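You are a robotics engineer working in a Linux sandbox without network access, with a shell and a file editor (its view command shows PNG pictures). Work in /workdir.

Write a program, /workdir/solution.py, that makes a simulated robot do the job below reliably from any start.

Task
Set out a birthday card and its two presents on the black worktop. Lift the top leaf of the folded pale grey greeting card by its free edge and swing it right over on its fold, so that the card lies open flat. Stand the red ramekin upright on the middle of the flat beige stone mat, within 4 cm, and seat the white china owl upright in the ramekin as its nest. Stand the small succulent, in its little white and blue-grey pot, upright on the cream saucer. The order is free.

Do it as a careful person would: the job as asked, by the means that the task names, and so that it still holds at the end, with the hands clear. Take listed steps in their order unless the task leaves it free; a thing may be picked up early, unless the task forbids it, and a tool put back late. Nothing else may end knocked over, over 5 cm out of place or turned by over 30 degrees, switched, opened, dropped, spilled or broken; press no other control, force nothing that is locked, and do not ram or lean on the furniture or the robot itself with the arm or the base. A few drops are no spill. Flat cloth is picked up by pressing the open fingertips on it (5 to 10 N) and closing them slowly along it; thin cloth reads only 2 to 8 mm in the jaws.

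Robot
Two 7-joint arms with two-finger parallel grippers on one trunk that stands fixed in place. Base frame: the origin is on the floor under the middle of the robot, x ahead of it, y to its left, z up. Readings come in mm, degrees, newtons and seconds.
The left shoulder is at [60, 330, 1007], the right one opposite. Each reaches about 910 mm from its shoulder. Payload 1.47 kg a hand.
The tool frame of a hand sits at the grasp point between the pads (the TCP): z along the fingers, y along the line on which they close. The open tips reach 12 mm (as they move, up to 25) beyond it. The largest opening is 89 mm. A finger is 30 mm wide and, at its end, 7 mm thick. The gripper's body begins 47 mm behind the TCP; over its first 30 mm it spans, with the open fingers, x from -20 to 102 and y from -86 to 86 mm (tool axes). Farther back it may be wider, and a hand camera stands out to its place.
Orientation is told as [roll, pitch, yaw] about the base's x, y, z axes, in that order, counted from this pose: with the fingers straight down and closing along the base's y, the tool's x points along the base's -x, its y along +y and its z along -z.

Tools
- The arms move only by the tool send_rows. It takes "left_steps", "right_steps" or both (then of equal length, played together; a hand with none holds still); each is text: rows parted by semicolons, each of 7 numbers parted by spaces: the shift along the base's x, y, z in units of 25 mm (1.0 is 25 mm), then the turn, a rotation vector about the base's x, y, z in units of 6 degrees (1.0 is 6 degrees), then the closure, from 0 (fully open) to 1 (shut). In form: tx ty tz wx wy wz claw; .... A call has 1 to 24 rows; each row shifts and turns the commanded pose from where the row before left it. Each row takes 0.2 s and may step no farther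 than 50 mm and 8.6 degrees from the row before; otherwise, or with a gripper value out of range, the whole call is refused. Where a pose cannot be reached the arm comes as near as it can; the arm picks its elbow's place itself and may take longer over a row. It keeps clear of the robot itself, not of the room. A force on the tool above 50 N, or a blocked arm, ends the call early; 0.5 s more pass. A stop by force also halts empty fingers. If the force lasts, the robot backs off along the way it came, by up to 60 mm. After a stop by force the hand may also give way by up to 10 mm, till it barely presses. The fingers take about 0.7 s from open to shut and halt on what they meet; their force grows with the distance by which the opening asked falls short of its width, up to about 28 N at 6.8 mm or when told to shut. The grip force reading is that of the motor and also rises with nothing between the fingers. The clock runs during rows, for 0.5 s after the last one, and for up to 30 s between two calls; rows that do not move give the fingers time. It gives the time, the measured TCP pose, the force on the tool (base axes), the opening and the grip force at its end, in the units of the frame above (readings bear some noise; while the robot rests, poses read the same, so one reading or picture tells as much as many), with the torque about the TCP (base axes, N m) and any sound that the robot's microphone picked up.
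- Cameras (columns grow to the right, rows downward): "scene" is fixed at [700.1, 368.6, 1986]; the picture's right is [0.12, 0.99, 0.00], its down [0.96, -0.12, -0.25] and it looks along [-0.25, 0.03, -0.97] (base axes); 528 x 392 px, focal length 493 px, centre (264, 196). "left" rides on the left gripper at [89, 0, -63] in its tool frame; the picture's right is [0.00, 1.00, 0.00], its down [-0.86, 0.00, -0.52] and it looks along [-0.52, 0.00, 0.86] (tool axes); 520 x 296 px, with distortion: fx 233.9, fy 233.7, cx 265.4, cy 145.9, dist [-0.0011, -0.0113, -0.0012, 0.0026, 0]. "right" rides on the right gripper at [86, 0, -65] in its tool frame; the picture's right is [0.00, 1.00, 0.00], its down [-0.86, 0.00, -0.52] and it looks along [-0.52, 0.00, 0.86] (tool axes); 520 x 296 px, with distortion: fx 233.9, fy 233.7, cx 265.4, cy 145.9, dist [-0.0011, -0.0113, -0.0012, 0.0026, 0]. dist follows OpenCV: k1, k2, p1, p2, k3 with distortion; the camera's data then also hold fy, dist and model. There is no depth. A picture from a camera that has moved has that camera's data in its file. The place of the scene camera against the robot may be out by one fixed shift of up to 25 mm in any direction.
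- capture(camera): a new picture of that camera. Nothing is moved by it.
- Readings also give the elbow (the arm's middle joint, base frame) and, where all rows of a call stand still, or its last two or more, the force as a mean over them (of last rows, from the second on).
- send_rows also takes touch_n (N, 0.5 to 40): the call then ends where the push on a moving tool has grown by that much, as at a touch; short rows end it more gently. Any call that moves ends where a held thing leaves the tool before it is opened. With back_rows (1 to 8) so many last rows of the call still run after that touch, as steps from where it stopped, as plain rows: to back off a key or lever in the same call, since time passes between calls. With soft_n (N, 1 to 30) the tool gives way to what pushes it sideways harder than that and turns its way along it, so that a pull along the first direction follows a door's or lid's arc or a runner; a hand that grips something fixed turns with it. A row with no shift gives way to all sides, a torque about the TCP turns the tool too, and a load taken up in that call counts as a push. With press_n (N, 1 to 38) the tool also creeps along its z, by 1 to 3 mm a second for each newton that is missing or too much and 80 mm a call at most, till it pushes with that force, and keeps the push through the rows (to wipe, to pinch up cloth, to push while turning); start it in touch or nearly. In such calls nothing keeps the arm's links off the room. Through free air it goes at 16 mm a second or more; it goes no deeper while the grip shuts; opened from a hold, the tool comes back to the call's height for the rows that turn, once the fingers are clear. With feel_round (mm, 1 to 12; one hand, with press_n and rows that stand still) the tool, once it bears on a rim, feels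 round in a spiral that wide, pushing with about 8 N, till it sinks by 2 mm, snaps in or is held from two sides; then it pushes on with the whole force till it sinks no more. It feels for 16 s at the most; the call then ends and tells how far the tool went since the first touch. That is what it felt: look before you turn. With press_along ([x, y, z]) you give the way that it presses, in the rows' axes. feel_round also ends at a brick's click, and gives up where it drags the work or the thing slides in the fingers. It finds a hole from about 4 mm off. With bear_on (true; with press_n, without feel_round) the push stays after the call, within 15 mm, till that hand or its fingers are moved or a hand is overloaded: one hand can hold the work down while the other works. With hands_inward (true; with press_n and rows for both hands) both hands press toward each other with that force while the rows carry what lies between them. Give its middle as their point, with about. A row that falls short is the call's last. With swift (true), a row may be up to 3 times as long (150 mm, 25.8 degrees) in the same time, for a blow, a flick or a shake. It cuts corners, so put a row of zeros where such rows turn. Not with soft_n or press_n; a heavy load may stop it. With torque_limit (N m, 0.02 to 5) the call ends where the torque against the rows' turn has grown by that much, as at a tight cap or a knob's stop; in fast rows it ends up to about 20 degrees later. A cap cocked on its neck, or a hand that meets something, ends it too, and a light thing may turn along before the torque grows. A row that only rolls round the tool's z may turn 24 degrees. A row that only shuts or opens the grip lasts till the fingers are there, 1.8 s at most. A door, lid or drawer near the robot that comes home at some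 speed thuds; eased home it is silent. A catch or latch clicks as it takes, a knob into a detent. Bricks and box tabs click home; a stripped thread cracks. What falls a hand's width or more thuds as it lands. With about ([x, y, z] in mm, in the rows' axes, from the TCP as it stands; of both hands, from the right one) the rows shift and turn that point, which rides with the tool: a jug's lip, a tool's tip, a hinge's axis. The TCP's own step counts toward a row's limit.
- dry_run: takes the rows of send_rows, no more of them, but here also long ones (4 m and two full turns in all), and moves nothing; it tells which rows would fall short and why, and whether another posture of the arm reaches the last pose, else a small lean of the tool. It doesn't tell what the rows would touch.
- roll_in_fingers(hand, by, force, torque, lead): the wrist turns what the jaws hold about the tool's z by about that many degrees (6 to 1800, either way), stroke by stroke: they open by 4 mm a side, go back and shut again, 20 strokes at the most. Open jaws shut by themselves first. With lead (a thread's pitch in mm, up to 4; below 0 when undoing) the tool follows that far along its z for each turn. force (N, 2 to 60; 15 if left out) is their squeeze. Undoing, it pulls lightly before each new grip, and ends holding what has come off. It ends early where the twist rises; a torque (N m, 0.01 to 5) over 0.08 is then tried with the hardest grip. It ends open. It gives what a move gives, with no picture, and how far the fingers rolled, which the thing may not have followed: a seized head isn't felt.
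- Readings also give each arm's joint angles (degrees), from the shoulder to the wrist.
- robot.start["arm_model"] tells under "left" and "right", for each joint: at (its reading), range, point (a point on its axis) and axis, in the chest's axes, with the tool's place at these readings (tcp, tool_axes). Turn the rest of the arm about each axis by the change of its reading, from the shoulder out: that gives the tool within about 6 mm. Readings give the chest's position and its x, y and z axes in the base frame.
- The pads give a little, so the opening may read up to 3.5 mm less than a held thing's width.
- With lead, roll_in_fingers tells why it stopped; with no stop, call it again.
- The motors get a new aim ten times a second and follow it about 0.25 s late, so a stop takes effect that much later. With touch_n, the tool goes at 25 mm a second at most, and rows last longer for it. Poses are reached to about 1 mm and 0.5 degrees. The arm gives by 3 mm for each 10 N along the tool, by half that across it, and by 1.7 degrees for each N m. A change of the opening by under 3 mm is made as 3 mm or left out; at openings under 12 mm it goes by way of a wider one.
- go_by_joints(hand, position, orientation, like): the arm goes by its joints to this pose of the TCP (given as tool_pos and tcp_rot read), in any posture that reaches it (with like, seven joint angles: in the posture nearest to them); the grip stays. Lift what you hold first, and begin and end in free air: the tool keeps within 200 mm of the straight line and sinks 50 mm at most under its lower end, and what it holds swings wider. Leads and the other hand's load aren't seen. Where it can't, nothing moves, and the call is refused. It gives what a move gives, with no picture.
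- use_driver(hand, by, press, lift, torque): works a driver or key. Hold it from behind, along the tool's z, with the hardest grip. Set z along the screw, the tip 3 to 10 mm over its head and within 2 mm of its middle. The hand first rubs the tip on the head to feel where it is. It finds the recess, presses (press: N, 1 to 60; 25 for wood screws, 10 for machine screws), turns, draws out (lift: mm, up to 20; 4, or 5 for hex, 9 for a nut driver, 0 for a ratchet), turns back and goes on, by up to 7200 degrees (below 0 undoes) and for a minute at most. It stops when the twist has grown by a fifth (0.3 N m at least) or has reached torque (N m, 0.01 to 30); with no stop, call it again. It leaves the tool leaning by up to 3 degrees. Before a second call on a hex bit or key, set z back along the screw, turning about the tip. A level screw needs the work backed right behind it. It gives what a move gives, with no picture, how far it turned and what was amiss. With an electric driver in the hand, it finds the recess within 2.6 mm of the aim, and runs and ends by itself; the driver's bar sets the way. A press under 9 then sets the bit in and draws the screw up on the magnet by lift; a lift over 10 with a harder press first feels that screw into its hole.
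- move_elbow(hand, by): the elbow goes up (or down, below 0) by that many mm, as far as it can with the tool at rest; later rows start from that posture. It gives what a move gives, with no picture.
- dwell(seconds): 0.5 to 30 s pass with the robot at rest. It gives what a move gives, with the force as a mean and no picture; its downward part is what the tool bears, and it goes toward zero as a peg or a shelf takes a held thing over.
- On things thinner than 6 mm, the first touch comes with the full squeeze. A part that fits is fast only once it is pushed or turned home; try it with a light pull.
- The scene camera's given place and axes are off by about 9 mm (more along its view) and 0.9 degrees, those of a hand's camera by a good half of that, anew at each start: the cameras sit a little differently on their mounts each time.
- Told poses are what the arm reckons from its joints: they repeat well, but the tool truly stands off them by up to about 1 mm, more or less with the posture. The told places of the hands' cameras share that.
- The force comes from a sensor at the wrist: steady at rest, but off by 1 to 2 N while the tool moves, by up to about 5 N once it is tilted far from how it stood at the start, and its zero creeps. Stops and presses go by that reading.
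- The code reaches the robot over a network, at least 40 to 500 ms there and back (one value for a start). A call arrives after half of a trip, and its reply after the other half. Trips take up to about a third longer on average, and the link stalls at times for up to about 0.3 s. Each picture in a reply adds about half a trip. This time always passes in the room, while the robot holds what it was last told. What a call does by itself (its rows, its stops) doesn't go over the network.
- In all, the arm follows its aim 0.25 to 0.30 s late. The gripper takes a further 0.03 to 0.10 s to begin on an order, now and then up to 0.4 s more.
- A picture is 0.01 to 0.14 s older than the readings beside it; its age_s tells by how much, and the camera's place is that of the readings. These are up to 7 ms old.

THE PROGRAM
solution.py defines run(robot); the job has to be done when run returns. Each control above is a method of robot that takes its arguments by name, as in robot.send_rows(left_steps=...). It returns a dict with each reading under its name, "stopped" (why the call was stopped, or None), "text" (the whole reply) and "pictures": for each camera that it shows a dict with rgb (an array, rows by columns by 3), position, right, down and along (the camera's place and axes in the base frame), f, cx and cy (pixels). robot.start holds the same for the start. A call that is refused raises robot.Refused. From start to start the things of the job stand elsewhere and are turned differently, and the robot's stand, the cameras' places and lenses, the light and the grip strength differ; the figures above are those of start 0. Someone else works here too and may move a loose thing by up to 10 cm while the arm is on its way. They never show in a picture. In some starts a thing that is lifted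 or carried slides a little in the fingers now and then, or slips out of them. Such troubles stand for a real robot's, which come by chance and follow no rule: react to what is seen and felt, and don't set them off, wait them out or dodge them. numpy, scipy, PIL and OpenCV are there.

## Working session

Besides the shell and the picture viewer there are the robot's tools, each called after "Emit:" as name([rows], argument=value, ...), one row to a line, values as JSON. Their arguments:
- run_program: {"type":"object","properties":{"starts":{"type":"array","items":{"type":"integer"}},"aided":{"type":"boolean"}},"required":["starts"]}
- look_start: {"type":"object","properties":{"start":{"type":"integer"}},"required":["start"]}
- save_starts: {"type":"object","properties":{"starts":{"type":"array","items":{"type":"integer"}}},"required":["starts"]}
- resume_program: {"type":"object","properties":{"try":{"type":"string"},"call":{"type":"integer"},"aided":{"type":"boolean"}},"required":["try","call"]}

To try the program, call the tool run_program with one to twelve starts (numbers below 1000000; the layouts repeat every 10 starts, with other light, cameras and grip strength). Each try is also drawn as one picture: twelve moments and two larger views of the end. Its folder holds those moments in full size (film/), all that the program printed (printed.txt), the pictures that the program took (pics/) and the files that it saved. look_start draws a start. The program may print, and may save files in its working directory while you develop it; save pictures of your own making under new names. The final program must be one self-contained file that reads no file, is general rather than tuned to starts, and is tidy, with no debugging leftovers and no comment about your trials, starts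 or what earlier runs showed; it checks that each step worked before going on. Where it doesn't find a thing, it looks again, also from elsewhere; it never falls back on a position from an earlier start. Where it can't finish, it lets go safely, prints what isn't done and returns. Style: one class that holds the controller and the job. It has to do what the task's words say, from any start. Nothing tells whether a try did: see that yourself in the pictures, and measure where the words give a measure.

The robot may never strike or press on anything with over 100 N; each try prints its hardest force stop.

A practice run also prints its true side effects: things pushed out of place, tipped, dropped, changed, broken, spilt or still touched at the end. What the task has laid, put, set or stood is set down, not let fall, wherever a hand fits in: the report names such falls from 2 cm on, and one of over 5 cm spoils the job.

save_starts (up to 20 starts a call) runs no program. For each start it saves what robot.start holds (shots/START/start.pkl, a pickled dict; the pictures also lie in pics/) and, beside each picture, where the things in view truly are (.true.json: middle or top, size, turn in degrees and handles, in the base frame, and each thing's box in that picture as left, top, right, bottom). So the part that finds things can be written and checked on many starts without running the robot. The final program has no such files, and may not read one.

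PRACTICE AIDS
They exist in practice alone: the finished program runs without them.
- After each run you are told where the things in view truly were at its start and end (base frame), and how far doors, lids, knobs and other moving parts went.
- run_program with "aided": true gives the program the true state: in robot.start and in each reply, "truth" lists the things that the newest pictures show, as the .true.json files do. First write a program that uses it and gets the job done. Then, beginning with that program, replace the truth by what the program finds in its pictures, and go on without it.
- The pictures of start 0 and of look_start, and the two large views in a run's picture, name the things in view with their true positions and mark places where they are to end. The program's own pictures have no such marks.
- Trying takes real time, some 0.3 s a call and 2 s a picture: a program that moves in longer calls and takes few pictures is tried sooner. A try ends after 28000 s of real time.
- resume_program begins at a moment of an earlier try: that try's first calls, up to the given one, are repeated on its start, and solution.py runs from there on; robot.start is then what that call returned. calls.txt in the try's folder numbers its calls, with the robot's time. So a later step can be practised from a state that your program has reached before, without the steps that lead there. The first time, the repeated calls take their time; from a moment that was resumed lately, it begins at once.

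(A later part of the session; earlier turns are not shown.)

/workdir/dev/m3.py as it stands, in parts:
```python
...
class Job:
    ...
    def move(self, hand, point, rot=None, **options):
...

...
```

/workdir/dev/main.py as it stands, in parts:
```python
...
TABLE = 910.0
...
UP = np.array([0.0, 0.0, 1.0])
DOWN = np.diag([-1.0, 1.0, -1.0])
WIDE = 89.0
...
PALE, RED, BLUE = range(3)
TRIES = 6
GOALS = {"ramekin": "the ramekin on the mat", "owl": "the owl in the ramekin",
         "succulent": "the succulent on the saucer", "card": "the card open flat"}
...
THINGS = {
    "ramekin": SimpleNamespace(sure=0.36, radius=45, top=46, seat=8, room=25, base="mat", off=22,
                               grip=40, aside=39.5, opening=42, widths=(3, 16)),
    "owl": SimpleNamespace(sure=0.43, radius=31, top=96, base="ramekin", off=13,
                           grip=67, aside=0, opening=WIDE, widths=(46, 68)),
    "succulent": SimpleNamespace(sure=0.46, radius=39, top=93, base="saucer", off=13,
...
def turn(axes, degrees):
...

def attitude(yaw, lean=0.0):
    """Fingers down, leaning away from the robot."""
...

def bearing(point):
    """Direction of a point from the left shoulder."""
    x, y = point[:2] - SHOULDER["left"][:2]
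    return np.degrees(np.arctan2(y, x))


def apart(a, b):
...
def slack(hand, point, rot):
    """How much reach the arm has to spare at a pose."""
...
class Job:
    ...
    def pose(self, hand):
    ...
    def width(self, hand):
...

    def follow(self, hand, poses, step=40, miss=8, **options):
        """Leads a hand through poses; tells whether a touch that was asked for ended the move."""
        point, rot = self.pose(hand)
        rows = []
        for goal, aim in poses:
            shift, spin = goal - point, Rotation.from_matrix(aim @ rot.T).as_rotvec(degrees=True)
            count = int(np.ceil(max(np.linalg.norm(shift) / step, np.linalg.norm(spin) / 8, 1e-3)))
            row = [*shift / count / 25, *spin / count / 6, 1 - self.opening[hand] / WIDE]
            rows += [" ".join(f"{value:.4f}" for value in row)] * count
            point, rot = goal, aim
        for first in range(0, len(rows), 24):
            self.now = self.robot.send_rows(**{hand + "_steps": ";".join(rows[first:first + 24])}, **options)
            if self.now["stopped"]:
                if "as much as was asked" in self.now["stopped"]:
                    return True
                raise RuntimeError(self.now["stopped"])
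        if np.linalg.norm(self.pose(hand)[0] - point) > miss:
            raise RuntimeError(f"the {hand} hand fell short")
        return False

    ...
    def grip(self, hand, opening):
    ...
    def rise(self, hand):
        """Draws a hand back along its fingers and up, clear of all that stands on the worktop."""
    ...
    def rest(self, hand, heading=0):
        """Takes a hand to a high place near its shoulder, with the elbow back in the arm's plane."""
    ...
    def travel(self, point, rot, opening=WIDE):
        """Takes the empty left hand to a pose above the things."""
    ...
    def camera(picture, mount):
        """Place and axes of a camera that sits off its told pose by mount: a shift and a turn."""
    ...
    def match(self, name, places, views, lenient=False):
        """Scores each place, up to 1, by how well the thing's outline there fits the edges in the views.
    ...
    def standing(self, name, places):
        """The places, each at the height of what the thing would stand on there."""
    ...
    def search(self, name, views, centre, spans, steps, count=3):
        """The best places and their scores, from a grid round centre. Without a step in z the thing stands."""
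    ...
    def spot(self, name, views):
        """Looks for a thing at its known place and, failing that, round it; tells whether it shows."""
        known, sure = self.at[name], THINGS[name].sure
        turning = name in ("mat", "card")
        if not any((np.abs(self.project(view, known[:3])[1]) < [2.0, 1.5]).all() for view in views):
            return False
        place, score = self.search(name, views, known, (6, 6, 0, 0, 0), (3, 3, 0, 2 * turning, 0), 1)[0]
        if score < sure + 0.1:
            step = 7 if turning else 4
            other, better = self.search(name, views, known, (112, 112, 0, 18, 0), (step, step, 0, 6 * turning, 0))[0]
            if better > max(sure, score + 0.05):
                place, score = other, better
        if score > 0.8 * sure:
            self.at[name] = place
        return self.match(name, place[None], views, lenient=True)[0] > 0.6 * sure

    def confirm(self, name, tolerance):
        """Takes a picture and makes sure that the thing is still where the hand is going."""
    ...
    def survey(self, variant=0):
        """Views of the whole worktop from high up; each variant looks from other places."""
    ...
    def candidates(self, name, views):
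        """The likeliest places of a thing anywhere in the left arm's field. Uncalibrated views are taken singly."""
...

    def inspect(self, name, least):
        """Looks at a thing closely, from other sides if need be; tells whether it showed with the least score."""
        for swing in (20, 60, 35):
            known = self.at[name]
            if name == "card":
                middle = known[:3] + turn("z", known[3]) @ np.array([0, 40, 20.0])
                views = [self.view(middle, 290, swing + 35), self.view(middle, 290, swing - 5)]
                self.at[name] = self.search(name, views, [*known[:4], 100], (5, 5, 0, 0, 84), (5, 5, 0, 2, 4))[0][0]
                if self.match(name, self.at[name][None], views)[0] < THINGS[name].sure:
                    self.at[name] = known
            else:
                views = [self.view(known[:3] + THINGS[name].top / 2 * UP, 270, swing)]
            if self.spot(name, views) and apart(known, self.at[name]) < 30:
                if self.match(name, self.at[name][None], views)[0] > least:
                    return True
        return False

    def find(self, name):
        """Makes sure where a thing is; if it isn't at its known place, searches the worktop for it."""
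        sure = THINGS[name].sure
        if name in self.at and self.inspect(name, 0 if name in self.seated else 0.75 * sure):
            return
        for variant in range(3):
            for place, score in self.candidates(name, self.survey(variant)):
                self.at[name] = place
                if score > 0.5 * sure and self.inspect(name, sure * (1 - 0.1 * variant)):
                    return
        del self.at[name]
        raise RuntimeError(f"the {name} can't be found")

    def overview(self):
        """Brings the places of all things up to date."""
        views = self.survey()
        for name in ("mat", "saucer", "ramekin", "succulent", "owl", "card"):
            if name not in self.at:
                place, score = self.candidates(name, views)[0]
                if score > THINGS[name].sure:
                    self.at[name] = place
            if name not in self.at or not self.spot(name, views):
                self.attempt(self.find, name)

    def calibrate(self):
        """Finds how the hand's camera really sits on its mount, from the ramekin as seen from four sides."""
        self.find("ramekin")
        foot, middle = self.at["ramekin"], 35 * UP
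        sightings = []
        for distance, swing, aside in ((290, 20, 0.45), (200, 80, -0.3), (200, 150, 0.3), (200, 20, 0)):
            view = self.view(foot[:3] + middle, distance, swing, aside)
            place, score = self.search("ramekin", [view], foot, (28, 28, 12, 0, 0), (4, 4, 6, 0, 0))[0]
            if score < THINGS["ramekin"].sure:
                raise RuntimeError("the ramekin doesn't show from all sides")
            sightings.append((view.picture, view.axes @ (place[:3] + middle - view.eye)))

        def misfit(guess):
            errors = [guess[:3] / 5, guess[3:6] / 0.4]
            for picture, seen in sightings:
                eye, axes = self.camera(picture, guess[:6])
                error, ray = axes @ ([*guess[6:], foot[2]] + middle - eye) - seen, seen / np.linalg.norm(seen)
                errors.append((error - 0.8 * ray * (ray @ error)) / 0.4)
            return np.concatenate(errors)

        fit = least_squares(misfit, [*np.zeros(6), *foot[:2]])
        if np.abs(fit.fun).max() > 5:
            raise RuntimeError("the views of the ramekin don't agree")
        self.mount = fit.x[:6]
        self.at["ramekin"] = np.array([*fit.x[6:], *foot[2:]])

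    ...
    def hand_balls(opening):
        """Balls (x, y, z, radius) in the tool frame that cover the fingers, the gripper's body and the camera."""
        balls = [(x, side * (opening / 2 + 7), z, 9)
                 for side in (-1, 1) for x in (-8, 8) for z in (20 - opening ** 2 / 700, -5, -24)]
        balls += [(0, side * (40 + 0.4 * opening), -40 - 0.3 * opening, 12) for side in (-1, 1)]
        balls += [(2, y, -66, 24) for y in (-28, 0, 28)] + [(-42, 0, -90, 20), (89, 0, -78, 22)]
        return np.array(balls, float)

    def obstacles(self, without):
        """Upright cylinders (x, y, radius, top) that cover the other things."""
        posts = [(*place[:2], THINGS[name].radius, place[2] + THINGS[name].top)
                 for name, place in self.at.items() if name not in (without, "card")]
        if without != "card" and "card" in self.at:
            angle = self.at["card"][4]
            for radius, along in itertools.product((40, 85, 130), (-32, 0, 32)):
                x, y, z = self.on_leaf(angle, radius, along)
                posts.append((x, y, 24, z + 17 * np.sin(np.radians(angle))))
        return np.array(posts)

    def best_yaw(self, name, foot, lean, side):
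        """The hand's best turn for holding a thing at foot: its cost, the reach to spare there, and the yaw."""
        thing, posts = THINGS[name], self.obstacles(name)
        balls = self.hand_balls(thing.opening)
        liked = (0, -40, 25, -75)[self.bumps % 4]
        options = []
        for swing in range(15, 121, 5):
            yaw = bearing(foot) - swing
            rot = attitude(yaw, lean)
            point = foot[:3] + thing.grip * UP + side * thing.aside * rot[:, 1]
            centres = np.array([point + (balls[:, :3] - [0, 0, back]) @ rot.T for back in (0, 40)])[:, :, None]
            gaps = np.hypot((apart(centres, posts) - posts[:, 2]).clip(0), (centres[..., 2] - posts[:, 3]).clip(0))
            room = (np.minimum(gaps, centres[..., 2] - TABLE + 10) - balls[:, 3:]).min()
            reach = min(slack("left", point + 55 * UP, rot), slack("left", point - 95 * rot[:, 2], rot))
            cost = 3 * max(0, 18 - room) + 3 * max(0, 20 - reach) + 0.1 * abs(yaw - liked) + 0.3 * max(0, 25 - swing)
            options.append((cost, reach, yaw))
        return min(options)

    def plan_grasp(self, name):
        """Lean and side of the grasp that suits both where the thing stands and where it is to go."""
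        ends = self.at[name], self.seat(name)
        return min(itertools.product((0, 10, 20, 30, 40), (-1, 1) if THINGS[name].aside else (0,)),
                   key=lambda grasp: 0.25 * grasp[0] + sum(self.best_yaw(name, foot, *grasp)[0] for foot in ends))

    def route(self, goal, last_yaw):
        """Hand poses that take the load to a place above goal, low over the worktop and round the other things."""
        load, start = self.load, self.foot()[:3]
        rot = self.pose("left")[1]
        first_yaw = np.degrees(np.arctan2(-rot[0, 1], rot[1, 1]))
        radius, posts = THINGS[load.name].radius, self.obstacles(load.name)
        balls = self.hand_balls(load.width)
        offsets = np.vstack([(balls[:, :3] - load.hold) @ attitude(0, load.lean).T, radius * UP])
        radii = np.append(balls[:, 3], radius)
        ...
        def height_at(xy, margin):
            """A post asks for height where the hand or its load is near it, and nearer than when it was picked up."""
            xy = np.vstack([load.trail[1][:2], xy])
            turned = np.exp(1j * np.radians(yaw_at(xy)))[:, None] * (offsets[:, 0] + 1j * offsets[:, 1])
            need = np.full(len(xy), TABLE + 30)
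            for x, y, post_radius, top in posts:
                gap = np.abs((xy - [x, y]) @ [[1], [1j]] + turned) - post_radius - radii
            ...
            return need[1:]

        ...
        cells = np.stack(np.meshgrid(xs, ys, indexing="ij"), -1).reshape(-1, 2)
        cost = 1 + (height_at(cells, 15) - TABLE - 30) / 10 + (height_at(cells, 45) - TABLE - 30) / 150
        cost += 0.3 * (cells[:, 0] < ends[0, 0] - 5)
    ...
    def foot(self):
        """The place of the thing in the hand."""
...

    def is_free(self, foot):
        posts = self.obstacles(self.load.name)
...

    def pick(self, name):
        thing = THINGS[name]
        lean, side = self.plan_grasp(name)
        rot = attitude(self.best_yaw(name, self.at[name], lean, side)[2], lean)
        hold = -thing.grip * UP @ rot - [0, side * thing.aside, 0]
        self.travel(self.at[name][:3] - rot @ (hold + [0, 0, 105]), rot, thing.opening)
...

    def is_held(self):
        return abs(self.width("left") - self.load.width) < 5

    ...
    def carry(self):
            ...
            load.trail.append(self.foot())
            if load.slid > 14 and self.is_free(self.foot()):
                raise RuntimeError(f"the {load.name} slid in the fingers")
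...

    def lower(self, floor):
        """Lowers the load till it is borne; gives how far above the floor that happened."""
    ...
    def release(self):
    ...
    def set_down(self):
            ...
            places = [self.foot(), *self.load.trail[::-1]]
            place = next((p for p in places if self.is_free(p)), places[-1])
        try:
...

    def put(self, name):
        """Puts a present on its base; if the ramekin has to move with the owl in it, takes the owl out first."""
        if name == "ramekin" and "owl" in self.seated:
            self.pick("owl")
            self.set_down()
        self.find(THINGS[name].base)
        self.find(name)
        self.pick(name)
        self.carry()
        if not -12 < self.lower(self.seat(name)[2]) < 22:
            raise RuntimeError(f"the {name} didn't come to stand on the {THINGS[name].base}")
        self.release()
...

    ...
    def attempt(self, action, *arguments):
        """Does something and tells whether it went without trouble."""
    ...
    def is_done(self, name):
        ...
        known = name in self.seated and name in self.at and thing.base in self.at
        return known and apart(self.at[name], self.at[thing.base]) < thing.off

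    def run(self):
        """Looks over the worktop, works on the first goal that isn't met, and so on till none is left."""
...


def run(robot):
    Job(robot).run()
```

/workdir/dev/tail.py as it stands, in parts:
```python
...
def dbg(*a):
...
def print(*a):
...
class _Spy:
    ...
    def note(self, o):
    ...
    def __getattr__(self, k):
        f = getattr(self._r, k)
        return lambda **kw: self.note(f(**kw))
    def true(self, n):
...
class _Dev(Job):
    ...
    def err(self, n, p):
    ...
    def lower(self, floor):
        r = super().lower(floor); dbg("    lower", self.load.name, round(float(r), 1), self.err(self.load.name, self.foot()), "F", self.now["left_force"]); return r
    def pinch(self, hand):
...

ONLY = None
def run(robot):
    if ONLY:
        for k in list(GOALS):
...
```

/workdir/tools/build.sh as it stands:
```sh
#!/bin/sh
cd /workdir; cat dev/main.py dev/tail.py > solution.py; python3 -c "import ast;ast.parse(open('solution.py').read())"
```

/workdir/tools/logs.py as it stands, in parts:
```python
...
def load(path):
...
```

```bash
cd /workdir; head -150 runs/014_start72/dbg.txt | cut -c1-170 | grep -v "spot" | head -110
```

```text
#0 t=5.7 survey<find<calibrate<calibrate [ 354.2  256.5 1286.7] j3 7.8
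#1 t=8.4 survey<find<calibrate<calibrate [ 340.1  442.5 1287.4] j3 -6.2
#2 t=10.4 survey<find<calibrate<calibrate [ 220.3  587.2 1286.9] j3 -20.9
    cand ramekin [([483.0, 406.0], 0.53), ([687.0, 328.0], 0.3), ([677.0, 343.0], 0.29)] err [ 7.1 -1.   0. ] !! BIG
#3 t=15.2 view<inspect<find<calibrate [ 460.5  410.5 1115.1] j3 -3.0
#4 t=16.9 view<calibrate<calibrate<attempt [ 436.7  292.1 1122.4] j3 7.2
#5 t=19.8 view<calibrate<calibrate<attempt [ 537.3  416.6 1069.3] j3 -5.1
#6 t=22.6 view<calibrate<calibrate<attempt [ 435.2  442.1 1070.6] j3 -13.5
#7 t=27.0 view<calibrate<calibrate<attempt [ 485.1  404.5 1070.5] j3 2.3
mount [1.79, -3.19, 1.13, -0.08, 0.03, 0.01] err [-0.3  0.2  0. ]
#8 t=29.8 survey<overview<attempt<run [ 352.7  256.7 1287.7] j3 11.5
#9 t=32.4 survey<overview<attempt<run [ 341.9  442.7 1286.9] j3 -4.0
#10 t=34.4 survey<overview<attempt<run [ 219.6  587.6 1286.8] j3 -18.2
    cand mat [([553.0, 748.0], 0.62), ([312.0, 685.0], 0.44), ([331.0, 704.0], 0.38)] err [1.1 0.1 0. ]
    cand saucer [([654.0, 60.0], 0.8), ([335.0, 670.0], 0.26), ([405.0, 166.0], 0.24)] err [ 5.5 -3.5  0. ]
    cand succulent [([642.0, 342.0], 0.69), ([745.0, 509.0], 0.38), ([802.0, 406.0], 0.3)] err [ 6.1 -0.8  0.5] !! BIG
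    cand owl [([619.0, 457.0], 0.66), ([343.0, 882.0], 0.36), ([650.0, 332.0], 0.32)] err [5.9 0.6 0. ]
    cand card [([404.0, 81.0], 0.62), ([403.0, 81.0], 0.6), ([265.0, 218.0], 0.3)] err [ 3.9 -2.3  0.   0.   0.1]
#11 t=56.3 view<inspect<find<put [ 515.6  735.1 1093.6] j3 -18.5
#12 t=59.8 view<inspect<find<put [ 456.   411.6 1115.7] j3 -2.9
grasp ramekin (0, -1) [  1.5 211.1 -14.5] [13.5 31.1  0.4]
#13 t=61.6 confirm<pick<put<attempt [ 466.1  368.6 1054.3] j3 0.5
!! MOVED ramekin [476.0, 407.0, 933.0] -150.0 -> [385.0, 401.0, 933.0] -148.0 t 66.8 tcp [466.5, 369.4, 949.9]
#14 t=66.8 confirm<pick<put<attempt [466.5 369.4 949.9] j3 0.8
!! Trouble: the ramekin is no longer where it was
#15 t=73.8 survey<overview<attempt<run [ 354.2  256.7 1286.2] j3 9.5
#16 t=76.4 survey<overview<attempt<run [ 340.8  442.9 1287.3] j3 -5.9
#17 t=78.4 survey<overview<attempt<run [ 219.9  586.9 1287.1] j3 -20.9
#18 t=82.2 view<inspect<find<put [ 516.   734.9 1093.9] j3 -22.7
#19 t=85.8 view<inspect<find<put [ 364.2  404.6 1114. ] j3 -4.3
grasp ramekin (0, -1) [  1.3 274.8 -12.7] [13.5 31.3  0.3]
#20 t=87.4 confirm<pick<put<attempt [ 376.8  362.5 1054.9] j3 -1.5
#21 t=92.5 confirm<pick<put<attempt [376.  362.2 950.4] j3 -0.8
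#22 t=95.3 watch_load<watch_load<carry<put [376.8 362.7 980.5] j3 -2.3
    load ramekin slid 0 h 28 err [-1.9  0.3  2.1] tilt 4 w 8.4 F [0.3, 0.0, -2.4]
#23 t=98.3 watch_load<watch_load<carry<put [428.8 462.1 981.8] j3 -9.6
    load ramekin slid 0 h 30 err [-2.2  0.5  1.8] tilt 4 w 8.4 F [-0.1, 0.0, -2.0]
#24 t=102.0 watch_load<watch_load<carry<put [481.9 561.8 981.9] j3 -15.3
    load ramekin slid 0 h 30 err [-1.7  0.6  2.1] tilt 4 w 8.4 F [0.2, 0.1, -1.8]
#25 t=105.5 watch_load<watch_load<carry<put [553.4 706.6 982.5] j3 -18.6
    load ramekin slid 0 h 30 err [-2.2 -0.3  4.2] tilt 5 w 8.0 F [0.2, 0.2, -1.7]
    lower ramekin 4.6 err [-2.3  0.2  2.6] F [0.6, 0.4, -1.9]
#26 t=112.8 view<inspect<find<put [ 513.2  732.2 1120.9] j3 -23.5
#27 t=117.3 survey<overview<attempt<run [ 354.2  257.4 1287.5] j3 7.7
#28 t=119.2 survey<overview<attempt<run [ 340.6  443.9 1287.1] j3 -6.3
#29 t=121.9 survey<overview<attempt<run [ 221.8  586.  1286.4] j3 -20.8
#30 t=126.3 view<inspect<find<put [ 504.1  731.7 1117.8] j3 -24.3
#31 t=129.6 view<inspect<find<put [ 593.2  460.1 1138.8] j3 -13.1
grasp owl (10, 0) [  1.2 118.9 -12.3] [20.2 37.2  0.1]
#32 t=131.1 confirm<pick<put<attempt [ 597.2  458.9 1081.4] j3 -12.5
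#33 t=137.4 confirm<pick<put<attempt [614.3 454.1 976.2] j3 -11.9
#34 t=140.8 watch_load<watch_load<carry<put [ 614.4  454.8 1006.3] j3 -12.1
    load owl slid 0 h 30 err [ 1.  -0.6 -0.2] tilt 0 w 56.0 F [-0.1, 0.0, -1.0]
#35 t=143.0 watch_load<watch_load<carry<put [ 614.2  504.4 1006.8] j3 -14.2
    load owl slid 0 h 30 err [ 0.9 -0.3  0.3] tilt 0 w 56.0 F [-0.2, 0.4, -0.9]
#36 t=145.4 watch_load<watch_load<carry<put [ 613.9  553.9 1006.4] j3 -15.9
    load owl slid 0 h 30 err [ 1.4 -0.9 -0.1] tilt 0 w 56.0 F [-0.3, 0.5, -0.8]
#37 t=148.1 watch_load<watch_load<carry<put [ 613.8  603.9 1006.3] j3 -17.2
    load owl slid 0 h 30 err [ 1.4 -0.3 -0.2] tilt 0 w 56.0 F [-0.3, -0.1, -1.2]
#38 t=150.9 watch_load<watch_load<carry<put [ 614.2  654.3 1006.9] j3 -18.3
    load owl slid 0 h 30 err [ 1.4 -0.6  0.4] tilt 1 w 56.0 F [-0.1, 0.3, -1.1]
#39 t=154.2 watch_load<watch_load<carry<put [ 551.3  745.1 1047.9] j3 -21.1
    load owl slid 0 h 71 err [ 2.2 -1.   3.4] tilt 2 w 56.0 F [0.2, -0.1, -1.0]
    lower owl 3.5 err [ 1.3 -1.2  3.5] F [0.2, 0.2, 0.8]
#40 t=163.5 view<inspect<find<put [ 499.5  725.6 1148.4] j3 -26.8
#41 t=168.0 survey<overview<attempt<run [ 354.   256.7 1286.9] j3 6.9
#42 t=170.6 survey<overview<attempt<run [ 341.2  441.9 1287.4] j3 -8.1
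#43 t=172.6 survey<overview<attempt<run [ 220.5  587.9 1286.8] j3 -21.7
#44 t=178.7 view<inspect<find<put [ 625.3   87.1 1099.6] j3 29.4
#45 t=181.2 view<inspect<find<put [ 619.1  351.2 1139.7] j3 16.8
grasp succulent (10, 0) [  2.4 120.7 -23.7] [  4.9  57.1 -49.4]
#46 t=182.8 confirm<pick<put<attempt [ 619.3  349.9 1064.1] j3 16.7
#47 t=188.9 confirm<pick<put<attempt [634.4 343.9 963.5] j3 15.8
#48 t=192.1 watch_load<watch_load<carry<put [634.2 344.3 993.1] j3 15.6
    load succulent slid 0 h 29 err [-0.8 -0.3 -0. ] tilt 0 w 77.1 F [0.0, 0.3, -2.7]
#49 t=194.3 watch_load<watch_load<carry<put [634.5 292.5 993.5] j3 22.0
    load succulent slid 0 h 30 err [-0.3  0.1  0.4] tilt 0 w 77.1 F [-0.4, 0.1, -2.9]
```

```bash
cd /workdir; python3 - <<'EOF'
import re
s=open('dev/main.py').read()
def rep(a,b,n=1):
    global s
    assert s.count(a)==n,(s.count(a),a)
    s=s.replace(a,b)

rep('''base="ramekin", off=13,''','''base="ramekin", off=20,''')
rep('''TRIES = 6
''','''LOW = 23.0
TRIES = 6
''')
rep('''TABLE + 30)
            for x, y, post''','''TABLE + LOW)
            for x, y, post''')
rep('''cost = 1 + (height_at(cells, 15) - TABLE - 30) / 10 + (height_at(cells, 45) - TABLE - 30) / 150''',
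    '''cost = 1 + (height_at(cells, 15) - TABLE - LOW) / 10 + (height_at(cells, 45) - TABLE - LOW) / 150''')

rep('''        turning = name in ("mat", "card")
''','''        turning = name == "mat" or bool(known[4])
''')

rep('''    def inspect(self, name, least):''','''    def posture(self, name, views):
        """The place of a tall present near its known one: upright, unless it clearly shows on its side."""
        known = self.at[name]
        upright = np.array([*known[:3], 0, 0])
        score = self.search(name, views, upright, (12, 12, 0, 0, 0), (4, 4, 0, 0, 0), 1)[0][1]
        if score < THINGS[name].sure + 0.1 or known[4]:
            fallen, better = self.search(name, views, [*known[:3], 0, 90], (63, 63, 0, 180, 0), (7, 7, 0, 15, 0), 6)[0]
            if better > max(0.55, score + 0.1):
                return fallen
        return upright

    def inspect(self, name, least):''')
rep('''270, swing)]
''','''270, swing)]
            if name in ("owl", "succulent"):
                self.at[name] = self.posture(name, views)
''')

rep('''    def find(self, name):''','''    def find(self, name, views=None):''')
rep('''            for place, score in self.candidates(name, self.survey(variant)):''',
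    '''            for place, score in self.candidates(name, self.survey(variant) if variant or not views else views):''')
a=s.index('    def overview(self):'); b=s.index('    def calibrate(self):')
s=s[:a]+'''    def overview(self, names):
        """Brings the places of things up to date."""
        views = self.survey()
        for name in names:
            if name not in self.at or not self.spot(name, views):
                self.attempt(self.find, name, views)

'''+s[b:]
rep('''    def calibrate(self):''','''    def calibrate(self, twist):''')
rep('''        self.find("ramekin")
        foot, middle''','''        self.at.clear()
        self.find("ramekin")
        foot, middle''')
rep('''distance, swing, aside)
            place, score''','''distance, swing + twist, aside)
            place, score''')

a=s.index('        posts = [(*place[:2], THINGS[name].radius'); b=s.index('        if without != "card" and "card" in self.at:')
s=s[:a]+'''        posts = []
        for name, place in self.at.items():
            if name not in (without, "card"):
                thing = THINGS[name]
                radius, top = (thing.top / 2 + 8, 2 * thing.radius) if place[4] else (thing.radius, thing.top)
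                posts.append((*place[:2], radius, place[2] + top))
'''+s[b:]
rep('''        return np.array(posts)
''','''        return np.array(posts).reshape(-1, 4)
''')

a=s.index('    def best_yaw('); b=s.index('    def plan_grasp(')
s=s[:a]+'''    def strain(self, name, point, rot):
        """How cramped or stretched the left hand is at a grasp and on its way there, and its reach to spare."""
        posts, balls = self.obstacles(name), self.hand_balls(THINGS[name].opening)
        centres = np.array([point + (balls[:, :3] - [0, 0, back]) @ rot.T for back in (0, 40)])[:, :, None]
        gaps = np.hypot((apart(centres, posts) - posts[:, 2]).clip(0), (centres[..., 2] - posts[:, 3]).clip(0))
        room = (np.minimum(gaps, centres[..., 2] - TABLE + 10) - balls[:, 3:]).min(initial=np.inf)
        reach = min(slack("left", point + 55 * UP, rot), slack("left", point - 95 * rot[:, 2], rot))
        return 3 * max(0, 18 - room) + 3 * max(0, 20 - reach), reach

    def best_yaw(self, name, foot, lean, side):
        """The hand's best turn for holding a thing at foot: its cost, the reach to spare there, and the yaw."""
        thing, liked = THINGS[name], (0, -40, 25, -75)[self.bumps % 4]
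        options = []
        for swing in range(15, 121, 5):
            yaw = bearing(foot) - swing
            rot = attitude(yaw, lean)
            cost, reach = self.strain(name, foot[:3] + thing.grip * UP + side * thing.aside * rot[:, 1], rot)
            options.append((cost + 0.1 * abs(yaw - liked) + 0.3 * max(0, 25 - swing), reach, yaw))
        return min(options)

'''+s[b:]

rep('''        return known and apart(self.at[name], self.at[thing.base]) < thing.off''',
    '''        return known and not self.at[name][4] and apart(self.at[name], self.at[thing.base]) < thing.off''')

a=s.index('    def run(self):'); b=s.index('def run(robot):')
s=s[:a]+'''    def work(self):
        """Works on the first goal that isn't met, looks over the worktop, and so on till none is left."""
        self.overview(["mat", "saucer", "succulent", "owl", "card"])
        tries = dict.fromkeys(GOALS, TRIES)
        while name := next((name for name in GOALS if tries[name] and not self.is_done(name)), None):
            tries[name] -= 1
            if not (self.attempt(self.open_card) if name == "card" else self.attempt(self.put, name)):
                self.attempt(self.let_go)
            self.attempt(self.overview, [name for name in THINGS if name in self.at])

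    def run(self):
        self.attempt(self.let_go)
        if any(self.attempt(self.calibrate, 10 * count) for count in range(TRIES)):
            self.attempt(self.work)
        self.attempt(self.let_go)
        undone = [GOALS[name] for name in GOALS if not self.is_done(name)]
        print("Not done: " + ", ".join(undone) if undone else "All done.")


'''+s[b:]
open('dev/main.py','w').write(s)
EOF
cat > solution.py <<'EOF'
import numpy as np
def run(robot):
    r = robot.dry_run(left_steps="2 0 -2 0 0 0 0; 0 0 0 0 -10 0 0; 0 0 0 0 0 -20 0")
    print({k: v for k, v in r.items() if k not in ("pictures", "truth")})
    r = robot.dry_run(left_steps="2 0 -2 0 0 0 0; 0 0 0 0 0 20 0; 30 0 0 0 0 0 0")
    print({k: v for k, v in r.items() if k not in ("pictures", "truth")})
EOF
python3 - <<'EOF'
import json
for t in json.load(open('/workdir/shots/0/pics/000_scene.true.json')) if True else []:
    print(t)
EOF
```

```text
time_s
things
```

Emit:
resume_program(try="014_start74", call=76, aided=true)

```text
start 74: the program ran to its end; ended at 149 s after 2 calls; force stops 0; side effects: owl tipped; picture: runs/015_start74/film.png
truly, at the start (base frame, mm): greeting card back leaf middle [400.0, 195.0, 951.0], turned to 31.9 degrees (shut 0.0, open 180.0); ramekin middle [454.0, 468.0, 933.0], turned 129.0 degrees; stone plant mat middle [570.0, 798.0, 914.0], turned 15.0 degrees; white china owl middle [644.0, 514.0, 958.0], turned 93.0 degrees; ramekin top [454.0, 468.0, 918.0], turned 129.0 degrees; small succulent middle [537.0, 212.0, 956.0], turned -53.0 degrees; saucer top [525.0, 13.0, 916.0], turned -11.0 degrees; saucer middle [525.0, 13.0, 920.0], turned -11.0 degrees; greeting card middle [400.0, 207.0, 910.0], turned 0.0 degrees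; front left hob knob middle [360.0, -205.0, 862.0], turned to 0.0 degrees (shut 0.0, open -270.0); rear left hob knob middle [360.0, -275.0, 862.0], turned to 0.0 degrees (shut 0.0, open -270.0)
truly, at the end (base frame, mm): greeting card back leaf middle [400.0, 195.0, 951.0], turned to 31.9 degrees (shut 0.0, open 180.0); ramekin middle [570.0, 797.0, 941.0], turned 128.0 degrees; stone plant mat middle [570.0, 798.0, 914.0], turned 15.0 degrees; white china owl middle [646.0, 648.0, 940.0], turned -3.0 degrees; ramekin top [570.0, 797.0, 926.0], turned 128.0 degrees; small succulent middle [537.0, 212.0, 956.0], turned -53.0 degrees; saucer top [525.0, 13.0, 916.0], turned -11.0 degrees; greeting card middle [400.0, 207.0, 910.0], turned 0.0 degrees; scone middle [688.0, -318.0, 985.0]; scone middle [743.0, -383.0, 1064.0]; scone middle [729.0, -346.0, 1024.0]; rear right hob knob middle [360.0, -345.0, 862.0], turned to 0.0 degrees (shut 0.0, open -270.0); rear left hob knob middle [360.0, -275.0, 862.0], turned to 0.0 degrees (shut 0.0, open -270.0); front right hob knob middle [360.0, -415.0, 862.0], turned to 0.0 degrees (shut 0.0, open -270.0); scone middle [728.0, -386.0, 985.0]; front left hob knob middle [360.0, -205.0, 862.0], turned to 0.0 degrees (shut 0.0, open -270.0)
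truly, parts that move: greeting card back leaf turns from 0 (shut) to 180 (open) degrees: 31.9 at the start, 31.9 to 31.9 on the way, 31.9 at the end; front left hob knob turns from 0 (shut) to -270 (open) degrees: 0 at the start, 0 to 0 on the way, 0 at the end; rear left hob knob turns from 0 (shut) to -270 (open) degrees: 0 at the start, 0 to 0 on the way, 0 at the end; rear right hob knob turns from 0 (shut) to -270 (open) degrees: 0 at the start, 0 to 0 on the way, 0 at the end; front right hob knob turns from 0 (shut) to -270 (open) degrees: 0 at the start, 0 to 0 on the way, 0 at the end; top left oven knob turns from 0 (shut) to 270 (open) degrees: 0 at the start, 0 to 0 on the way, 0 at the end; left unit top drawer slides from 0 (shut) to 420 (open) mm: 0 at the start, 0 to 0 on the way, 0 at the end
{'stopped': None, 'text': 'every row is in reach', 'every row is in reach': ''}
{'stopped': None, 'text': 'left hand would fall short: row 2, 3 (row 2: joint 7 at its end (1 is at the shoulder); short by 0.0 mm and 37.0 degrees; no clear posture reaches the last pose from here)', 'left hand would fall short': 'row 2, 3 (row 2: joint 7 at its end (1 is at the shoulder); short by 0.0 mm and 37.0 degrees; no clear posture reaches the last pose from here)'}
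```

```bash
cd /workdir; python3 - <<'EOF'
s=open('dev/main.py').read()
def rep(a,b,n=1):
    global s
    assert s.count(a)==n,(s.count(a),a)
    s=s.replace(a,b)

a=s.index('    def follow(self'); b=s.index('        for first in range(0, len(rows), 24):')
s=s[:a]+'''    def rows(self, hand, poses, step, sweep):
        """Rows that lead a hand through poses, each at most step long and turning by at most sweep."""
        point, rot = self.pose(hand)
        rows = []
        for goal, aim in poses:
            shift, spin = goal - point, Rotation.from_matrix(aim @ rot.T).as_rotvec(degrees=True)
            count = int(np.ceil(max(np.linalg.norm(shift) / step, np.linalg.norm(spin) / sweep, 1e-3)))
            row = [*shift / count / 25, *spin / count / 6, 1 - self.opening[hand] / WIDE]
            rows += [" ".join(f"{value:.4f}" for value in row)] * count
            point, rot = goal, aim
        return rows

    def follow(self, hand, poses, step=40, miss=8, **options):
        """Leads a hand through poses; tells whether a touch that was asked for ended the move."""
        rows = self.rows(hand, poses, step, 8)
'''+s[b:]
rep('''self.pose(hand)[0] - point) > miss''','''self.pose(hand)[0] - poses[-1][0]) > miss''')

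rep('''def bearing(point):''','''def sweep(first, last, count):
    """Poses from one (x, y, z, yaw, lean) to another, however far the hand turns between them."""
    return [(stage[:3], attitude(*stage[3:])) for stage in np.linspace(first, last, count)]


def bearing(point):''')
rep('''poses, step, sweep):''','''poses, step, swing):''')
rep('''at most sweep."""''','''at most swing."""''')
rep('''np.linalg.norm(spin) / sweep''','''np.linalg.norm(spin) / swing''')

rep('''(-42, 0, -90, 20), (89, 0, -78, 22)]
''','''(-42, 0, -90, 20), (89, 0, -78, 22)]
        balls += [(0, 0, z, 45) for z in (-150, -200, -250)]
''')
rep('''cover the fingers, the gripper's body and the camera."""''','''cover the fingers, the gripper, its camera and the wrist."""''')

a=s.index('    def is_free(self'); b=s.index('    def is_held(self')
s=s[:a]+'''    def is_free(self, name, foot):
        posts = self.obstacles(name)
        return (apart(posts, foot) - posts[:, 2] > THINGS[name].radius + 5).all()

    def grasp(self, name, point, rot):
        """Goes along the fingers to a pose round a present and shuts them on it."""
        if self.follow("left", [(point - 80 * rot[:, 2], rot), (point, rot)], step=5, touch_n=5):
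            self.bumps += 1
            raise RuntimeError(f"the fingers touched something on their way round the {name}")
        self.confirm(name, 6)
        least, most = THINGS[name].widths
        if not least < self.grip("left", 0) < most:
            raise RuntimeError(f"the fingers missed the {name}")
        self.seated.discard(name)
        self.bumps = 0

    def pick(self, name):
        thing = THINGS[name]
        lean, side = self.plan_grasp(name)
        rot = attitude(self.best_yaw(name, self.at[name], lean, side)[2], lean)
        hold = -thing.grip * UP @ rot - [0, side * thing.aside, 0]
        self.travel(self.at[name][:3] - rot @ (hold + [0, 0, 105]), rot, thing.opening)
        self.confirm(name, 15)
        self.grasp(name, self.at[name][:3] - rot @ hold, rot)
        point, rot = self.pose("left")
        hold[[0, 2]] = ((self.at[name][:3] - point) @ rot)[[0, 2]]
        self.take(name, hold, lean, side)

    def take(self, name, hold, lean, side):
        """Notes the load: hold is its foot in the tool frame, trail the places that it has passed."""
        trail = [self.home.setdefault(name, self.at[name]), self.at[name]]
        self.load = SimpleNamespace(name=name, hold=hold, lean=lean, side=side, width=self.width("left"), slid=0, trail=trail)

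'''+s[b:]
rep('''self.is_free(self.foot())''','''self.is_free(load.name, self.foot())''')
rep('''if self.is_free(p))''','''if self.is_free(name, p))''')

rep('''    def put(self, name):''','''    def stand_up(self, name):
        """Takes a fallen present by its upper part, turns it upright just over the worktop and sets it down."""
        thing = THINGS[name]
        approach, turning, lean = self.plan_righting(name)
        self.opening["left"] = WIDE
        self.follow("left", approach)
        self.confirm(name, 10)
        self.grasp(name, self.lying_grip(name), turning[0][1])
        self.take(name, -thing.grip * UP @ turning[-1][1], lean, 0)
        self.follow("left", turning, step=12)
        if not self.is_held():
            raise RuntimeError(f"the {name} slipped out")
        self.lower(self.standing(name, self.foot())[2])
        self.release()
        self.rest("left", bearing(self.at[name]))
        self.find(name)

    def put(self, name):''')
rep('''        self.find(name)
        self.pick(name)
''','''        self.find(name)
        if self.at[name][4]:
            self.stand_up(name)
        self.pick(name)
''')
rep('''    def pick(self, name):
        thing = THINGS[name]
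''','''    def pick(self, name):
        if self.at[name][4]:
            raise RuntimeError(f"the {name} lies on its side")
        thing = THINGS[name]
''')
rep('''        if name == "ramekin" and "owl" in self.seated:
''','''        if name == "ramekin" and "owl" in self.seated:
            self.find("owl")
''')

rep('''    def route(self, goal, last_yaw):''','''    def lying_grip(self, name):
        thing, place = THINGS[name], self.at[name]
        return place[:3] + turn("z", place[3]) @ np.array([thing.grip - thing.top / 2, 0, thing.radius + 2])

    def plan_righting(self, name):
        """Poses that lead to a fallen present, those that turn it upright over a free place, and the last lean."""
        place, point = self.at[name], self.lying_grip(name)
        known = np.array(list(self.at.values()))
        shifts = sorted(itertools.product(range(-150, 151, 50), repeat=2), key=np.linalg.norm)
        feet = [self.standing(name, (place + [*shift, 0, 0, 0]).clip(known.min(0), known.max(0))) for shift in shifts]
        feet = [foot for foot in feet if self.is_free(name, foot)][:3]
        grasps = (0, -45), (0, -55), (0, -65), (180, 30), (180, 20), (180, 10)
        plans = []
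        for foot, swing, (flip, lean) in itertools.product(feet, range(30, 331, 30), grasps):
            yaw = bearing(place) - (bearing(place) - place[3] - flip) % 360
            rot, last = attitude(yaw, lean), [*foot[:3] + THINGS[name].grip * UP, bearing(foot) - swing, lean + 90 - flip]
            hover = point - 105 * rot[:, 2]
            high = [*hover[:2], TABLE + 180]
            approach = sweep([*high, bearing(place) - 40, 0], [*high, yaw, lean], 4) + [(hover, rot)]
            turning = sweep([*point + 35 * UP, yaw, lean], np.add(last, [0, 0, 20, 0, 0]), 6)
            poses = [(point, rot), *turning, (np.array(last[:3]), turning[-1][1])]
            cost = max(self.strain(name, *pose)[0] for pose in poses) + 0.1 * (apart(foot, place) + abs(last[3] - yaw))
            plans.append((cost, approach, poses, last[4]))
        for _, approach, poses, lean in sorted(plans, key=lambda plan: plan[0])[self.bumps:40]:
            if "fall short" not in self.robot.dry_run(left_steps=";".join(self.rows("left", approach + poses, 999, 180)))["text"]:
                return approach, poses[1:-1], lean
        raise RuntimeError(f"the fallen {name} is out of reach")

    def route(self, goal, last_yaw):''')
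open('dev/main.py','w').write(s)

t=open('dev/tail.py').read()
t=t.replace('''    def calibrate(self):
        super().calibrate();''','''    def posture(self, name, views):
        p = super().posture(name, views); dbg("    posture", name, p, round(float(self.match(name, p[None], views)[0]), 2), "true", self.robot.truth.get(name)) if p[4] else 0; return p
    def plan_righting(self, name):
        t0 = _time.process_time(); r = super().plan_righting(name)
        dbg("righting", name, self.at[name], [(p.round().tolist(), Rotation.from_matrix(R @ DOWN).as_euler("xyz", degrees=True).round().tolist()) for p, R in (r[1][0], r[1][-1])], [round(self.strain(name, *q)[0]) for q in r[1]], f"{_time.process_time() - t0:.1f}s"); return r
    def knock(self, name, direction):
        self.find(name); d = turn("z", direction)[:, 0]; p = self.at[name][:3]
        rot = attitude(bearing(p) - 30, 10)
        self.travel(p - 55 * d + 170 * UP, rot, 0); self.follow("left", [(p - 55 * d + 95 * UP, rot), (p + 25 * d + 95 * UP, rot)], step=10)
        self.robot.dwell(seconds=2); self.rise("left"); self.rest("left")
    def overview(self, names):
        super().overview(names)
        if KNOCK and not hasattr(self, "knocked"):
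            self.knocked = 1; self.knock(KNOCK[0], KNOCK[1] if KNOCK[1] is not None else (self.robot.start["left_tool_pos"][0] * 977) % 360); super().overview(list(self.at))
    def calibrate(self, twist):
        super().calibrate(twist);''')
t=t.replace('''ONLY = None
''','''ONLY = None
KNOCK = None
''')
t=t.replace('''lambda **kw: self.note(f(**kw))''','''lambda **kw: self.note(f(**kw)) if k != "dry_run" else (lambda r: (dbg("    dry", r["text"][:150]), r)[1])(f(**kw))''')
t=t.replace('''dbg("    lower", self.load.name, round(float(r), 1), self.err(self.load.name, self.foot()), "F", self.now["left_force"])''','''dbg("    lower", self.load.name, round(float(r), 1), self.err(self.load.name, self.foot()), "F", self.now["left_force"], "w", self.width("left"), "tilt", self.robot.truth.get(self.load.name, {}).get("tilt"))''')
open('dev/tail.py','w').write(t)
EOF
sh tools/build.sh; python3 -c "import ast;ast.parse(open('solution.py').read())"; python3 -m pyflakes dev/main.py 2>&1 | head
```

```text
python3.13: No module named pyflakes
```

Emit:
resume_program(try="014_start74", call=76, aided=true)

```text
start 74: the program ran to its end; ended at 742 s after 507 calls; force stops 0; side effects: owl tipped; picture: runs/016_start74/film.png
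truly, at the start (base frame, mm): greeting card back leaf middle [400.0, 195.0, 951.0], turned to 31.9 degrees (shut 0.0, open 180.0); ramekin middle [454.0, 468.0, 933.0], turned 129.0 degrees; stone plant mat middle [570.0, 798.0, 914.0], turned 15.0 degrees; white china owl middle [644.0, 514.0, 958.0], turned 93.0 degrees; ramekin top [454.0, 468.0, 918.0], turned 129.0 degrees; small succulent middle [537.0, 212.0, 956.0], turned -53.0 degrees; saucer top [525.0, 13.0, 916.0], turned -11.0 degrees; saucer middle [525.0, 13.0, 920.0], turned -11.0 degrees; greeting card middle [400.0, 207.0, 910.0], turned 0.0 degrees; front left hob knob middle [360.0, -205.0, 862.0], turned to 0.0 degrees (shut 0.0, open -270.0); rear left hob knob middle [360.0, -275.0, 862.0], turned to 0.0 degrees (shut 0.0, open -270.0)
truly, at the end (base frame, mm): greeting card back leaf middle [400.0, 195.0, 951.0], turned to 31.9 degrees (shut 0.0, open 180.0); ramekin middle [568.0, 793.0, 941.0], turned 127.0 degrees; stone plant mat middle [570.0, 798.0, 914.0], turned 15.0 degrees; white china owl middle [646.0, 648.0, 940.0], turned -3.0 degrees; ramekin top [568.0, 793.0, 926.0], turned 127.0 degrees; small succulent middle [524.0, 9.0, 963.0], turned -71.0 degrees; saucer top [525.0, 13.0, 916.0], turned -11.0 degrees; greeting card middle [400.0, 207.0, 910.0], turned 0.0 degrees; scone middle [688.0, -318.0, 985.0]; scone middle [743.0, -383.0, 1064.0]; scone middle [729.0, -346.0, 1024.0]; rear right hob knob middle [360.0, -345.0, 862.0], turned to 0.0 degrees (shut 0.0, open -270.0); rear left hob knob middle [360.0, -275.0, 862.0], turned to 0.0 degrees (shut 0.0, open -270.0); front right hob knob middle [360.0, -415.0, 862.0], turned to 0.0 degrees (shut 0.0, open -270.0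); scone middle [728.0, -386.0, 985.0]; front left hob knob middle [360.0, -205.0, 862.0], turned to 0.0 degrees (shut 0.0, open -270.0)
truly, parts that move: greeting card back leaf turns from 0 (shut) to 180 (open) degrees: 31.9 at the start, 31.9 to 31.9 on the way, 31.9 at the end; front left hob knob turns from 0 (shut) to -270 (open) degrees: 0 at the start, 0 to 0 on the way, 0 at the end; rear left hob knob turns from 0 (shut) to -270 (open) degrees: 0 at the start, 0 to 0 on the way, 0 at the end; rear right hob knob turns from 0 (shut) to -270 (open) degrees: 0 at the start, 0 to 0 on the way, 0 at the end; front right hob knob turns from 0 (shut) to -270 (open) degrees: 0 at the start, 0 to 0 on the way, 0 at the end; star lamp button slides from 0 (shut) to 4 (open) mm: -0 at the start, -0 to -0 on the way, -0 at the end
Trouble: the fallen owl is out of reach
Trouble: the fallen owl is out of reach
Trouble: the fallen owl is out of reach
Trouble: the fallen owl is out of reach
Trouble: the fallen owl is out of reach
Trouble: the fallen owl is out of reach
Trouble: the card is no longer where it was
Trouble: the card is no longer where it was
Trouble: the card is no longer where it was
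Trouble: the card is no longer where it was
Trouble: the card is no longer where it was
Trouble: the card is no longer where it was
Not done: the owl in the ramekin, the card open flat
```

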